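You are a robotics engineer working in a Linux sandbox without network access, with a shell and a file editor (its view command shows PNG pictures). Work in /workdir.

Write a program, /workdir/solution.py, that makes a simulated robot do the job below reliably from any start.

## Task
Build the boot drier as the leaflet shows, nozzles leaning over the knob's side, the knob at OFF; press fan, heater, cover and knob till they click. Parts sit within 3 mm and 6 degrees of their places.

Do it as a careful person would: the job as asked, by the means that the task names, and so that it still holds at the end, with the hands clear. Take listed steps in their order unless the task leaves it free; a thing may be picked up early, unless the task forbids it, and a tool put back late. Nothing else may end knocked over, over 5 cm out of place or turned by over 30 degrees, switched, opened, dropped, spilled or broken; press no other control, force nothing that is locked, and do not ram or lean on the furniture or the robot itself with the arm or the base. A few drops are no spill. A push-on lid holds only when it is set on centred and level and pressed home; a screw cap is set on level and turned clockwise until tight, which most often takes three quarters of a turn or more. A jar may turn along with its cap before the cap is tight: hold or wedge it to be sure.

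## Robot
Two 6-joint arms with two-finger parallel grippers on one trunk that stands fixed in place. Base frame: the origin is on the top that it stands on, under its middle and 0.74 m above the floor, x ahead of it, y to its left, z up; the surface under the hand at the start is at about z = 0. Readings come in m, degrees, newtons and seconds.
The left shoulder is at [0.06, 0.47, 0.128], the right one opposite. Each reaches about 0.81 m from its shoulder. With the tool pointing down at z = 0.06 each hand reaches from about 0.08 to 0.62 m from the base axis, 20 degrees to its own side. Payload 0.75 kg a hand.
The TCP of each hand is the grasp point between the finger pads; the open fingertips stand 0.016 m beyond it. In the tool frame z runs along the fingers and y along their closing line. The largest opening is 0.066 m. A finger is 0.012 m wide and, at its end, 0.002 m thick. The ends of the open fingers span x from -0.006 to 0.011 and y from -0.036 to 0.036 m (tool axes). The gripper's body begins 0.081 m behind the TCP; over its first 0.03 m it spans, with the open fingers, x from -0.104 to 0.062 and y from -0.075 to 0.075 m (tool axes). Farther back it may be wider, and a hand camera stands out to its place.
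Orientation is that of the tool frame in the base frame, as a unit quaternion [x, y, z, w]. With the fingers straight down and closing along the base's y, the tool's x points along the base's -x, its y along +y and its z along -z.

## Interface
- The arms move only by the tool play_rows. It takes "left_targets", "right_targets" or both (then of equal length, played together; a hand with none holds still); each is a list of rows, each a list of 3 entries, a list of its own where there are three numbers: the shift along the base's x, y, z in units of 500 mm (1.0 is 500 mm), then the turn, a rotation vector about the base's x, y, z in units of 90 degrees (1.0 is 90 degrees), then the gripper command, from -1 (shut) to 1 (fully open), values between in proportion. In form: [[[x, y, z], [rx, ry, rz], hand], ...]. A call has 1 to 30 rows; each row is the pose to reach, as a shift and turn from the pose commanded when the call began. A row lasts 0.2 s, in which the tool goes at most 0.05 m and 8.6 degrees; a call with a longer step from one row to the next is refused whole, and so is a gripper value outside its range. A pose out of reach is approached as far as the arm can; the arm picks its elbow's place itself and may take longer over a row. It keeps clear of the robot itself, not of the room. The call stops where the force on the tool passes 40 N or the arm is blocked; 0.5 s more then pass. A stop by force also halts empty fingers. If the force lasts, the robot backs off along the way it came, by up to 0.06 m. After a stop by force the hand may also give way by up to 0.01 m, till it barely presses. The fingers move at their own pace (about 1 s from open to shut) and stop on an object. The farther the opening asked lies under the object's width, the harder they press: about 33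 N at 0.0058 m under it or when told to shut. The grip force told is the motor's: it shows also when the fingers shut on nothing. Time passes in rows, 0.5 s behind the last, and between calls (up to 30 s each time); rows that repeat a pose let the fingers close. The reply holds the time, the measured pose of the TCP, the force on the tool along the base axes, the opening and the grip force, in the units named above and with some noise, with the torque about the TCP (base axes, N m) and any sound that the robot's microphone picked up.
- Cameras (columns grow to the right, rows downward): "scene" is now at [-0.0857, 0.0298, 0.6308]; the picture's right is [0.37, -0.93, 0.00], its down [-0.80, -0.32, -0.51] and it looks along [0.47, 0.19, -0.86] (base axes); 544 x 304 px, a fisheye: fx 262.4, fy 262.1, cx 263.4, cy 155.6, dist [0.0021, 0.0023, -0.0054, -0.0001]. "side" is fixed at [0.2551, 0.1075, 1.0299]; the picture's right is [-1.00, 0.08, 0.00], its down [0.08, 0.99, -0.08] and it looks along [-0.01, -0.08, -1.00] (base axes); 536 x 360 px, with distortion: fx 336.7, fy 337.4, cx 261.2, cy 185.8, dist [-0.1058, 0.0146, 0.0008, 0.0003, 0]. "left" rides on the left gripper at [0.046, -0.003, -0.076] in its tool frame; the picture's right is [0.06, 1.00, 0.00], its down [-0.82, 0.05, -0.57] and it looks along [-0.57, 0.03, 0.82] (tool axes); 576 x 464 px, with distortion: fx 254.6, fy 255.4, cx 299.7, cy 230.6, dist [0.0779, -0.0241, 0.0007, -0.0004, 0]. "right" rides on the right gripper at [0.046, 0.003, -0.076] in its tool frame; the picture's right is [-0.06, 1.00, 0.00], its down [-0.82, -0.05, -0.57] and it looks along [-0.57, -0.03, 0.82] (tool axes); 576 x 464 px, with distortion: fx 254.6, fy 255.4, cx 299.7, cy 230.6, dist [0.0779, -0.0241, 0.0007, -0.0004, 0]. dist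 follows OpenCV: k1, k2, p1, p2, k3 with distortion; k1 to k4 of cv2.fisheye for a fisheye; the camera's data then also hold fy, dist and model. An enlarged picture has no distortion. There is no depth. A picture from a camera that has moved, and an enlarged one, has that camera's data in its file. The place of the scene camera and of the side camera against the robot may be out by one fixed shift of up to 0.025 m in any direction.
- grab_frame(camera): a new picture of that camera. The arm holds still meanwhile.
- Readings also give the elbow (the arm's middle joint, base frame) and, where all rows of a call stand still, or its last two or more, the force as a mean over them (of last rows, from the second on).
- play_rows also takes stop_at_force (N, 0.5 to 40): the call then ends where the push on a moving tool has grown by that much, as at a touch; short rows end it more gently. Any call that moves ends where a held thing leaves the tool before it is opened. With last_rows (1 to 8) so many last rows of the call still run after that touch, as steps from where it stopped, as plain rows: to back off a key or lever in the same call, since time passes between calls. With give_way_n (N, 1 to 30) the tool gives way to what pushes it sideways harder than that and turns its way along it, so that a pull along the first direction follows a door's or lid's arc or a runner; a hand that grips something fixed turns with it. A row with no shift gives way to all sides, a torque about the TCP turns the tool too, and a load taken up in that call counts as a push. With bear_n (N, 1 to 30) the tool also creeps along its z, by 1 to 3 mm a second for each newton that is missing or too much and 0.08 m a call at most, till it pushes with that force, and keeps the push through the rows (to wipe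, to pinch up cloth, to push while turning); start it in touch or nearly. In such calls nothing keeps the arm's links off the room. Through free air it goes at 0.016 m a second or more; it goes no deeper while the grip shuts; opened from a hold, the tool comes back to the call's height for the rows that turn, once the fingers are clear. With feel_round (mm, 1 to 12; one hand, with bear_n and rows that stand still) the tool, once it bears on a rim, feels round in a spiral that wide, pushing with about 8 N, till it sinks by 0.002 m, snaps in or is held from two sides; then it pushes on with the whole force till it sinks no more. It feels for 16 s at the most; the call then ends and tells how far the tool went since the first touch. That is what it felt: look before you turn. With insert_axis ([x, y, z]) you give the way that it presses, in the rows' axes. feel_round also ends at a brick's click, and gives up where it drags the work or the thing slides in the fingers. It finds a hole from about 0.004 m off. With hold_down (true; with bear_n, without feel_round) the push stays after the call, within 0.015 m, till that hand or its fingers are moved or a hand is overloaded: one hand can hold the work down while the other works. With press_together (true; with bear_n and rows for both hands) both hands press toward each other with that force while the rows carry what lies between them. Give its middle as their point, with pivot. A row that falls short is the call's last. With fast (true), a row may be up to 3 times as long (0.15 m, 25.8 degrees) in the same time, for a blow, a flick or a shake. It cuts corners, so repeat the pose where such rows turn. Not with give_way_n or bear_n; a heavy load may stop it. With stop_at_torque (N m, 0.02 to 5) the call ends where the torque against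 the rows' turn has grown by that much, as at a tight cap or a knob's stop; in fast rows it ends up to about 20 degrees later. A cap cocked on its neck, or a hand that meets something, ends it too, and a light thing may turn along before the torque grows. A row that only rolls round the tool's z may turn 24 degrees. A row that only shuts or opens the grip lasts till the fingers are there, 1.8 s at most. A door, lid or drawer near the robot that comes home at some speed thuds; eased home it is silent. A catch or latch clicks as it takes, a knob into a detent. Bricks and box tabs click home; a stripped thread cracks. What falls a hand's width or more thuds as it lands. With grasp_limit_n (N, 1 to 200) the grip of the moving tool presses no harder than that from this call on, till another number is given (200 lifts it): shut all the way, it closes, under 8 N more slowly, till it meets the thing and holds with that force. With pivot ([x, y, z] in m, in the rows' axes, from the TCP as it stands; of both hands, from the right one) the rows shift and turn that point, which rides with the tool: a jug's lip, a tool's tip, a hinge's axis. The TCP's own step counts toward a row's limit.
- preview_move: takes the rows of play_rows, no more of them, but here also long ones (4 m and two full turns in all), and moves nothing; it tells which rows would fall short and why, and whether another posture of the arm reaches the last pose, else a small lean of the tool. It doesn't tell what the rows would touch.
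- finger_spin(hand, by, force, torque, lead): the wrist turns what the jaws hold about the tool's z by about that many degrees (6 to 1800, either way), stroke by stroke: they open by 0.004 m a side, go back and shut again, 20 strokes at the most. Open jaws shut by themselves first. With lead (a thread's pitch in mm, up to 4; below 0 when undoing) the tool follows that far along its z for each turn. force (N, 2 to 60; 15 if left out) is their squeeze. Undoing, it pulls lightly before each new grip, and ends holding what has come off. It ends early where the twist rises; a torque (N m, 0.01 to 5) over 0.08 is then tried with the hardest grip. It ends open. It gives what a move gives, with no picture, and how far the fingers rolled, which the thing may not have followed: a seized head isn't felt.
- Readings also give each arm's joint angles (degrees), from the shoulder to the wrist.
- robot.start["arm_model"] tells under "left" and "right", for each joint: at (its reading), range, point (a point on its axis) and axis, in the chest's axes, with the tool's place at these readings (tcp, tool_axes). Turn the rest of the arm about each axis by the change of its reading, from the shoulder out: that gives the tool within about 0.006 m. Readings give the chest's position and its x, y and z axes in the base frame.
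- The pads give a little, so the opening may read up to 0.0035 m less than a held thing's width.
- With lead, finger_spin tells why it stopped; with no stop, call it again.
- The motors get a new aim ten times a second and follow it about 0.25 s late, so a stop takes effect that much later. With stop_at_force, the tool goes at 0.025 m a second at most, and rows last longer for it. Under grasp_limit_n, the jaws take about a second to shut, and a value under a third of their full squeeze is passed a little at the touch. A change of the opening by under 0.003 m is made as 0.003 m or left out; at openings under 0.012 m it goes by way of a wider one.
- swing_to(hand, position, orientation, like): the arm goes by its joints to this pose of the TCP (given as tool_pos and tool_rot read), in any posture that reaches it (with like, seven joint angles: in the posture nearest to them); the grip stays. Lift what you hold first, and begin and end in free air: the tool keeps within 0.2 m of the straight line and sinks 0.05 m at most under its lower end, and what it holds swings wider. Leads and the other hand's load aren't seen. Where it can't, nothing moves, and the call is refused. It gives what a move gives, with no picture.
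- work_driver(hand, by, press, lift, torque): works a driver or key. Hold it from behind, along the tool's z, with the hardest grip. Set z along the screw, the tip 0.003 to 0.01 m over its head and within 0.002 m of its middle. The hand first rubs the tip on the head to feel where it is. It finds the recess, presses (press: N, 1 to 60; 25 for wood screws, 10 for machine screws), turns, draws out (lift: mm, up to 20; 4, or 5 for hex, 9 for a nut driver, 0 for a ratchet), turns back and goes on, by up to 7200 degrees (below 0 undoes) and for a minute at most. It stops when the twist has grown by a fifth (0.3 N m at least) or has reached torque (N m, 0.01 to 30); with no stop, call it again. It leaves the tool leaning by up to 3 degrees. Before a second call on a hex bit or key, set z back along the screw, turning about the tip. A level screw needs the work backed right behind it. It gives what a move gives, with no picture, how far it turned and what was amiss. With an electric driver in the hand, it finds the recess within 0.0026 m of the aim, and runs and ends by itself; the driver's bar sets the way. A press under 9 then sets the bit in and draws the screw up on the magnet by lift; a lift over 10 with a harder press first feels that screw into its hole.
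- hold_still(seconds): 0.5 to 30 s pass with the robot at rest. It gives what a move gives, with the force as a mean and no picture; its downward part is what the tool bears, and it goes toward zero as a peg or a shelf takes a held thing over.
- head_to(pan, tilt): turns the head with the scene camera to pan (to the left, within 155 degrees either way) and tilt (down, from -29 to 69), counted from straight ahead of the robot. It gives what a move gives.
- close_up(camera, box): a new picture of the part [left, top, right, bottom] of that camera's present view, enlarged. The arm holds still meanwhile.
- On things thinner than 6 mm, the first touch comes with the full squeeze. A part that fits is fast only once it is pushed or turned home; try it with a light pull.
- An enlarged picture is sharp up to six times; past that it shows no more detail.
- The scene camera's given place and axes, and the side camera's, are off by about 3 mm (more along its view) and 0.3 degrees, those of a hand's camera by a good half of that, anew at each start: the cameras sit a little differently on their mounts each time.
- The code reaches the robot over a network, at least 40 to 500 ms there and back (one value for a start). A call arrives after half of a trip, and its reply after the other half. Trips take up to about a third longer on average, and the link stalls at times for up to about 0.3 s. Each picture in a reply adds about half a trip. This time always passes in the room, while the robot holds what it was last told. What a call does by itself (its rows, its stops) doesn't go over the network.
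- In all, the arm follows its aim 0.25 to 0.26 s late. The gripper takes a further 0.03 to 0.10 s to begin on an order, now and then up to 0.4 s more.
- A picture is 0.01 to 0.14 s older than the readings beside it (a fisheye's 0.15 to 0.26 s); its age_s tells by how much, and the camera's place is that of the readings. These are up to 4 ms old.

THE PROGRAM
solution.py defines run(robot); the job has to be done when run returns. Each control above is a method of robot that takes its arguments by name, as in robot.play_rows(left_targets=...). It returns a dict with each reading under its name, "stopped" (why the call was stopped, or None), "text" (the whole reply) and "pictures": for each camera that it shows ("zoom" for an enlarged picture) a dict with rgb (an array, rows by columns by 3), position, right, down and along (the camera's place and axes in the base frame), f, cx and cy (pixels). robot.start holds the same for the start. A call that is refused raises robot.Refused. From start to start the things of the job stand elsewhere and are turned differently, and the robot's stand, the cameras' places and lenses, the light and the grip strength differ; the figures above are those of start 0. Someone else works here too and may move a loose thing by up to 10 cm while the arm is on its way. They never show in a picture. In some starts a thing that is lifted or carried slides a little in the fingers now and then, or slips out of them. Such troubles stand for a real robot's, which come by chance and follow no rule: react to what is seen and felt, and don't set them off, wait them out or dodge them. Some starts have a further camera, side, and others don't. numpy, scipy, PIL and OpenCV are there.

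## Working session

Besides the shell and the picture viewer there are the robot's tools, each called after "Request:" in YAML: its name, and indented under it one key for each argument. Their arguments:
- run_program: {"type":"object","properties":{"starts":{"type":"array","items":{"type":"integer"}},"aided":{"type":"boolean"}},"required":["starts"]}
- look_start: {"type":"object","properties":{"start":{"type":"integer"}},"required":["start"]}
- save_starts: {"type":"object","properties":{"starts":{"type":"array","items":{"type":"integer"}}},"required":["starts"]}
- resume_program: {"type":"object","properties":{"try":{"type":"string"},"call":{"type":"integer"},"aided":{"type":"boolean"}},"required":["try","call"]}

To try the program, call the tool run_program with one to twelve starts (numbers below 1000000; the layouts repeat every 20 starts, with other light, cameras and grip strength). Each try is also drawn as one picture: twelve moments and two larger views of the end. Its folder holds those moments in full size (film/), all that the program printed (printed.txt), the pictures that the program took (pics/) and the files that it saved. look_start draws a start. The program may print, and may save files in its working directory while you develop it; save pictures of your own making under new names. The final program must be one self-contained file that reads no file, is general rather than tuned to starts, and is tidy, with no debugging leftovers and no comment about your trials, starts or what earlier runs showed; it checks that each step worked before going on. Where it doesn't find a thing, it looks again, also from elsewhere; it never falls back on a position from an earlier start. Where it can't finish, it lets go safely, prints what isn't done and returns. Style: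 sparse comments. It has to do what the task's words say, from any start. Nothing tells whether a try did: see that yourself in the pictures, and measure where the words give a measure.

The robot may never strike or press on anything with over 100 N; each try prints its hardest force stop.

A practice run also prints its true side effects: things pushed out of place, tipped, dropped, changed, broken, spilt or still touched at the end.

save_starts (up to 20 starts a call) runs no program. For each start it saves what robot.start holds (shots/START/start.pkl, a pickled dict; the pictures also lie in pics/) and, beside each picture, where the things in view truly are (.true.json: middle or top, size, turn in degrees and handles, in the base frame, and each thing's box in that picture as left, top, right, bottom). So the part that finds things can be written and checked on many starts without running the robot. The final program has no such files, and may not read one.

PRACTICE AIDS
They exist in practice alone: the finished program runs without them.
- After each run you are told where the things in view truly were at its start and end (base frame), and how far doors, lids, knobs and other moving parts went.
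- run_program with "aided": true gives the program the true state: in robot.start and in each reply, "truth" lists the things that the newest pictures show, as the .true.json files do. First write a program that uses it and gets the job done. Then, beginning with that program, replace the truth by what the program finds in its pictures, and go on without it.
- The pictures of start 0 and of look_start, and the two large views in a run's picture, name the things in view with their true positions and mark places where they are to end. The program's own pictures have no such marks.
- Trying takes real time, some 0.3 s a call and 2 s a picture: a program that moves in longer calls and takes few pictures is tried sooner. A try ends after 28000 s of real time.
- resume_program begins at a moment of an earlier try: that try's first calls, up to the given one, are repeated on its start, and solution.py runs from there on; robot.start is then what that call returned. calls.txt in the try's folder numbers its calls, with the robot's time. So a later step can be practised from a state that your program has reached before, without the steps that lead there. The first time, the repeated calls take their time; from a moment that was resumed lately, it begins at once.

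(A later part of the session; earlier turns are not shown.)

View /workdir/v/leaf.png

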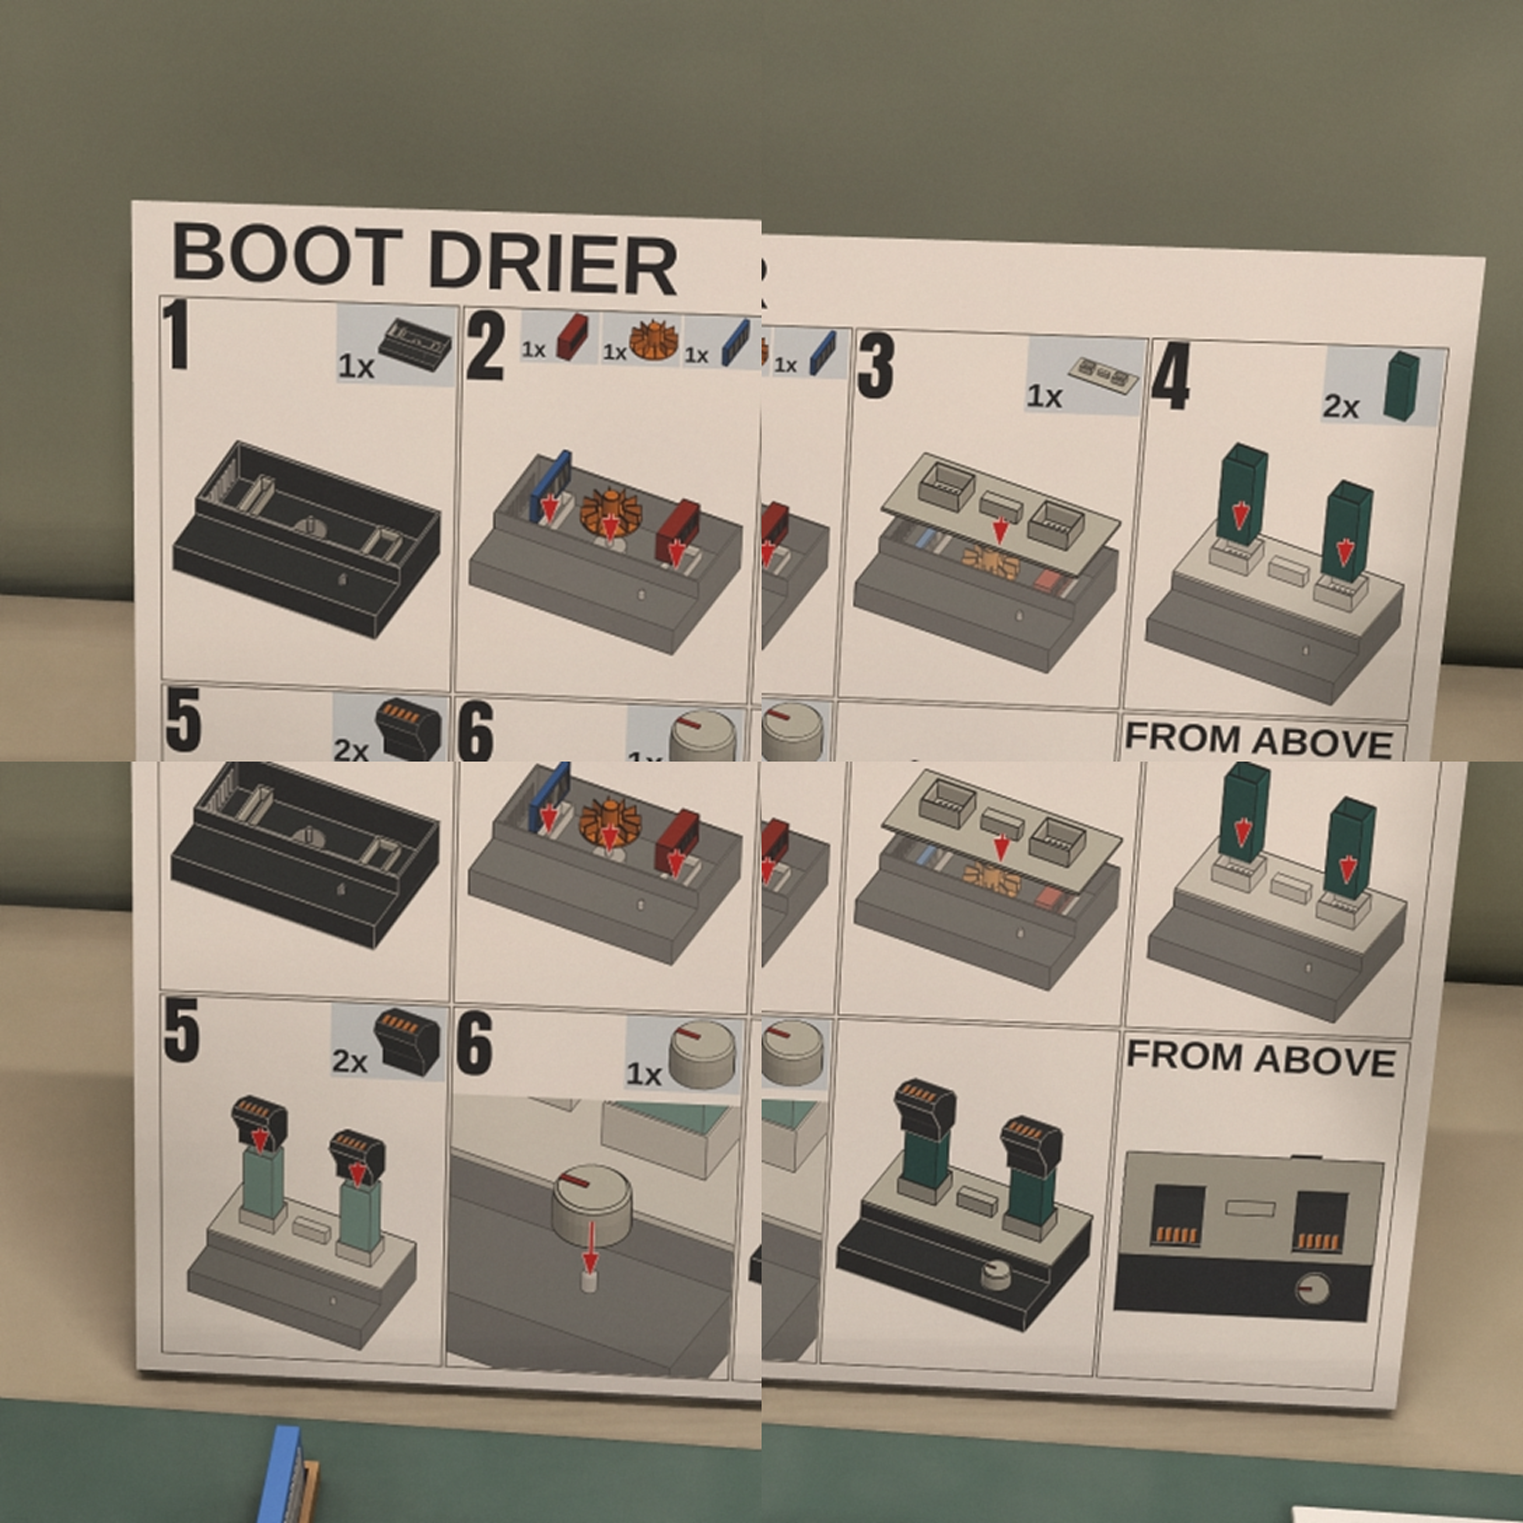

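```bash
cd /workdir && cat runs/006_start6/solution.py | sed -n '/^def run/,$p' | head -70; head -c 3500 runs/006_start6/out.txt
```

```text
def run(robot):
    import io,contextlib
    b=Bot(robot)
    f=open('out.txt','w')
    with contextlib.redirect_stdout(f):
      for h,p in(('left',[.17,.03,.06]),('right',[.15,-.12,.06])):
        s=SG[h]
        b.goj(h,down([p[0],p[1],.2],s*70),g=-1); b.go(h,down(p,s*70),hold=3)
        z=p[2]; print('steps')
        while z>-.09:
            z-=.006
            r=b.rows(h,[down([p[0],p[1],z],s*70)],hold=2); r['tag']='press'
            if r['stopped'] or r[h+'_ft_force'][2]>22: break
        z=z+(0.016-z)*.4
        b.go(h,down([p[0],p[1],z],s*70)); q=ik(h,b.cmd[h]); print('joints')
        for i in range(6):
            for sg in(1,-1,0):
                d=np.zeros(6); d[i]=sg*(1.2 if i<3 else 2.5)
                b.rows(h,[fk(h,q+d)],hold=3)['tag']='joint'
        b.go(h,down([p[0],p[1],.04],s*70))
        print('stop_at_force')
        r=b.go(h,down([p[0],p[1],-.04],s*70),stop_at_force=8); print(r['text'].split('\n')[:2])
        b.cmd[h]=b.pose(h)
        b.rows(h,[b.cmd[h]],hold=3)
        print('bear')
        for n in(10,20):
            r=b.rows(h,[b.cmd[h]],hold=14,bear_n=n); b.cmd[h]=b.pose(h)
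            b.rows(h,[b.cmd[h]],hold=3)
        for k in range(6): b.go(h,TT(p=[0,0,.012])@b.cmd[h])
        b.go(h,down([p[0],p[1],.2],s*70)); b.goj(h,down([.25,-.45*s,.28]))
    pickle.dump(b.log,open('log.pkl','wb'))
1 left 2.6 [0.17 0.03 0.2 ] err [ 0.7 -1.3 -5.1] [1.2 1.4 0.4] F [1.6, -5.4, 2.4] gap 0.0  
2 left 4.6 [0.17 0.03 0.06] err [2.  1.6 8.7] [-0.6  0.7  0.4] F [-0.1, -0.2, 2.6] gap 0.0  
steps
3 left 5.8 [0.17  0.03  0.054] err [1.3 2.3 7.6] [-0.6  0.8  0.4] F [0.1, -0.5, 1.2] gap 0.0  
4 left 7.0 [0.17  0.03  0.048] err [1.6 2.4 6.8] [-0.6  0.8  0.4] F [0.8, -0.8, 1.5] gap 0.0  
5 left 8.2 [0.17  0.03  0.042] err [1.2 2.9 7.6] [-0.6  0.8  0.4] F [0.1, -0.6, 1.8] gap 0.0  
6 left 9.4 [0.17  0.03  0.036] err [1.4 1.6 7.6] [-0.6  0.7  0.4] F [-0.6, -0.5, 1.5] gap 0.0  
7 left 10.6 [0.17 0.03 0.03] err [1.6 1.3 7.9] [-0.6  0.7  0.4] F [-0.2, -0.4, 1.9] gap 0.0  
8 left 11.8 [0.17  0.03  0.024] err [1.3 2.3 8.1] [-0.6  0.7  0.4] F [1.2, -1.0, 1.4] gap 0.0  
9 left 12.9 [0.17  0.03  0.018] err [1.2 2.7 8. ] [-0.6  0.7  0.4] F [-0.3, -0.1, 1.3] gap 0.0  
10 left 14.2 [0.17  0.03  0.012] err [0.9 3.2 7.2] [-0.6  0.7  0.4] F [0.7, -0.5, 1.6] gap 0.0  
11 left 15.3 [0.17  0.03  0.006] err [0.8 2.7 8.2] [-0.6  0.7  0.4] F [-0.2, 0.3, 6.6] gap 0.0  
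12 left 16.5 [0.17 0.03 0.  ] err [ 0.9  2.7 14.2] [-0.6  0.7  0.4] F [-0.3, 7.0, 18.8] gap 0.0  
13 left 17.7 [ 0.17   0.03  -0.006] err [ 0.9  2.8 20.2] [-0.8  0.6  0.4] F [-3.4, 12.8, 29.7] gap 0.0  
14 left 18.7 [0.17   0.03   0.0028] err [ 0.9  2.8 11.5] [-0.8  0.6  0.4] F [-0.8, 6.1, 13.3] gap 0.0  
joints
15 left 20.1 [0.1608 0.0278 0.0028] err [ 9.9  4.9 11.4] [-0.7  0.5  1.3] F [0.6, 8.5, 13.4] gap 0.0  
16 left 21.5 [0.1792 0.0324 0.0028] err [-8.2  0.4 11.5] [-0.8  1.1 -1.1] F [-2.4, 5.7, 13.5] gap 0.0  
17 left 22.9 [0.17   0.03   0.0028] err [ 0.8  2.7 11.4] [-0.7  0.6  0.1] F [-1.3, 5.7, 11.5] gap 0.0  
18 left 24.3 [ 0.1693  0.0326 -0.0067] err [ 1.6  0.1 20.9] [-1.6  0.4  0.1] F [-2.8, 10.6, 22.2] gap 0.0  
19 left 25.7 [0.1706 0.0276 0.0123] err [0.2 5.  1.9] [0.7 1.  0.1] F [-0.6, 0.8, 3.8] gap 0.0  
20 left 27.1 [0.17   0.03   0.0028] err [ 0.8  2.7 11.4] [-0.5  0.6  0.1] F [-1.3, 4.4, 14.4] gap 0.0  
21 left 28.5 [ 0.1682  0.0373 -0.0025] err [ 2.6 -4.5 16.8] [-2.2  0.3  0.1] F [0.8, -4.3, 15.8] gap 0.0  
22 left 29.9 [0.1718 0.0228 0.0082] err [-0.4  8.6  6.3] [0.5 0.9 0.1] F [-2.1, 9.1, 7.9] gap 0.0  
23 left 31.3 [0.17   0.03   0.0028] err [ 1.4  1.4 11.8] [-0.9  0.5  0.1] F [-0.1, 2.0, 14.5] gap 0.0  
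24 left 32.7 [0.1628 0.0281 0.0029] err [ 9.   3.3 11.6] [-0.8 -0.   0.3] F [1.9, 5.0, 11.1] gap 0.0  
25 left 34.1 [0.1772 0.0317 0.0029] err [-6.7 -0.8 11.5] [-1.   1.2 -0.1] F [-3.8, 4.3, 12.5] gap 0.0  
26 left 35.5 [0.17   0.03   0.0028] err [ 1.3  1.1 11.6] [-0.8  0.3 -0.3] F [-0.2, 5.9, 10.5] gap 0.0  
27 left 36.9 [0.1679 0.0385 0.003 ] err [ 1.4 -2.3 11.3] [-1.5  0.5  0.1] F [-0.3, -2.6, 6.3] gap 0.0  
28 left 37.9 [0.1721 0.0215 0.003 ] err [-4.8 11.3 11.5] [2.  1.3 0. ] F [0.5, -1.1, -0.1] gap 0.0002 stopped in row 3 (left hand): the force on the tool passed its limit at 40 N (the readings are from after the stop); the commanded pose is now the measured one 
29 left 39.4 [0.17   0.03   0.0028] err [-0.6  3.8 11.5] [0.1 0.2 0.1] F [-4.8, 14.3, 18.3] gap 0.0  
30 left 40.8 [0.17   0.03   0.0028] err [-0.7  3.7 11.5] [ 0.1  0.2 -0.7] F [-3.9, 13.9, 20.5] gap 0.0  
31 left 42.2 [0.17   0.03   0.0028] err [-0.4  3.4 11.5] [0.1 0.2 0.1] F [-4.5, 15.9, 18.4] gap 0.0  
32 left 43.6 [0.17   0.03   0.0028] err [-0.5  3.3 11.5] [ 0.1  0.2 -0.6] F [-3.7, 13.2, 18.7] gap 0.0  
33 left 44.6 [0.17 0.03 0.04] err [  1.7   4.4 -10.9] [ 1.5  0.6 -0.2] F [-0.6, -1.1, -2.3] gap 0.0  
stop_at_
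```

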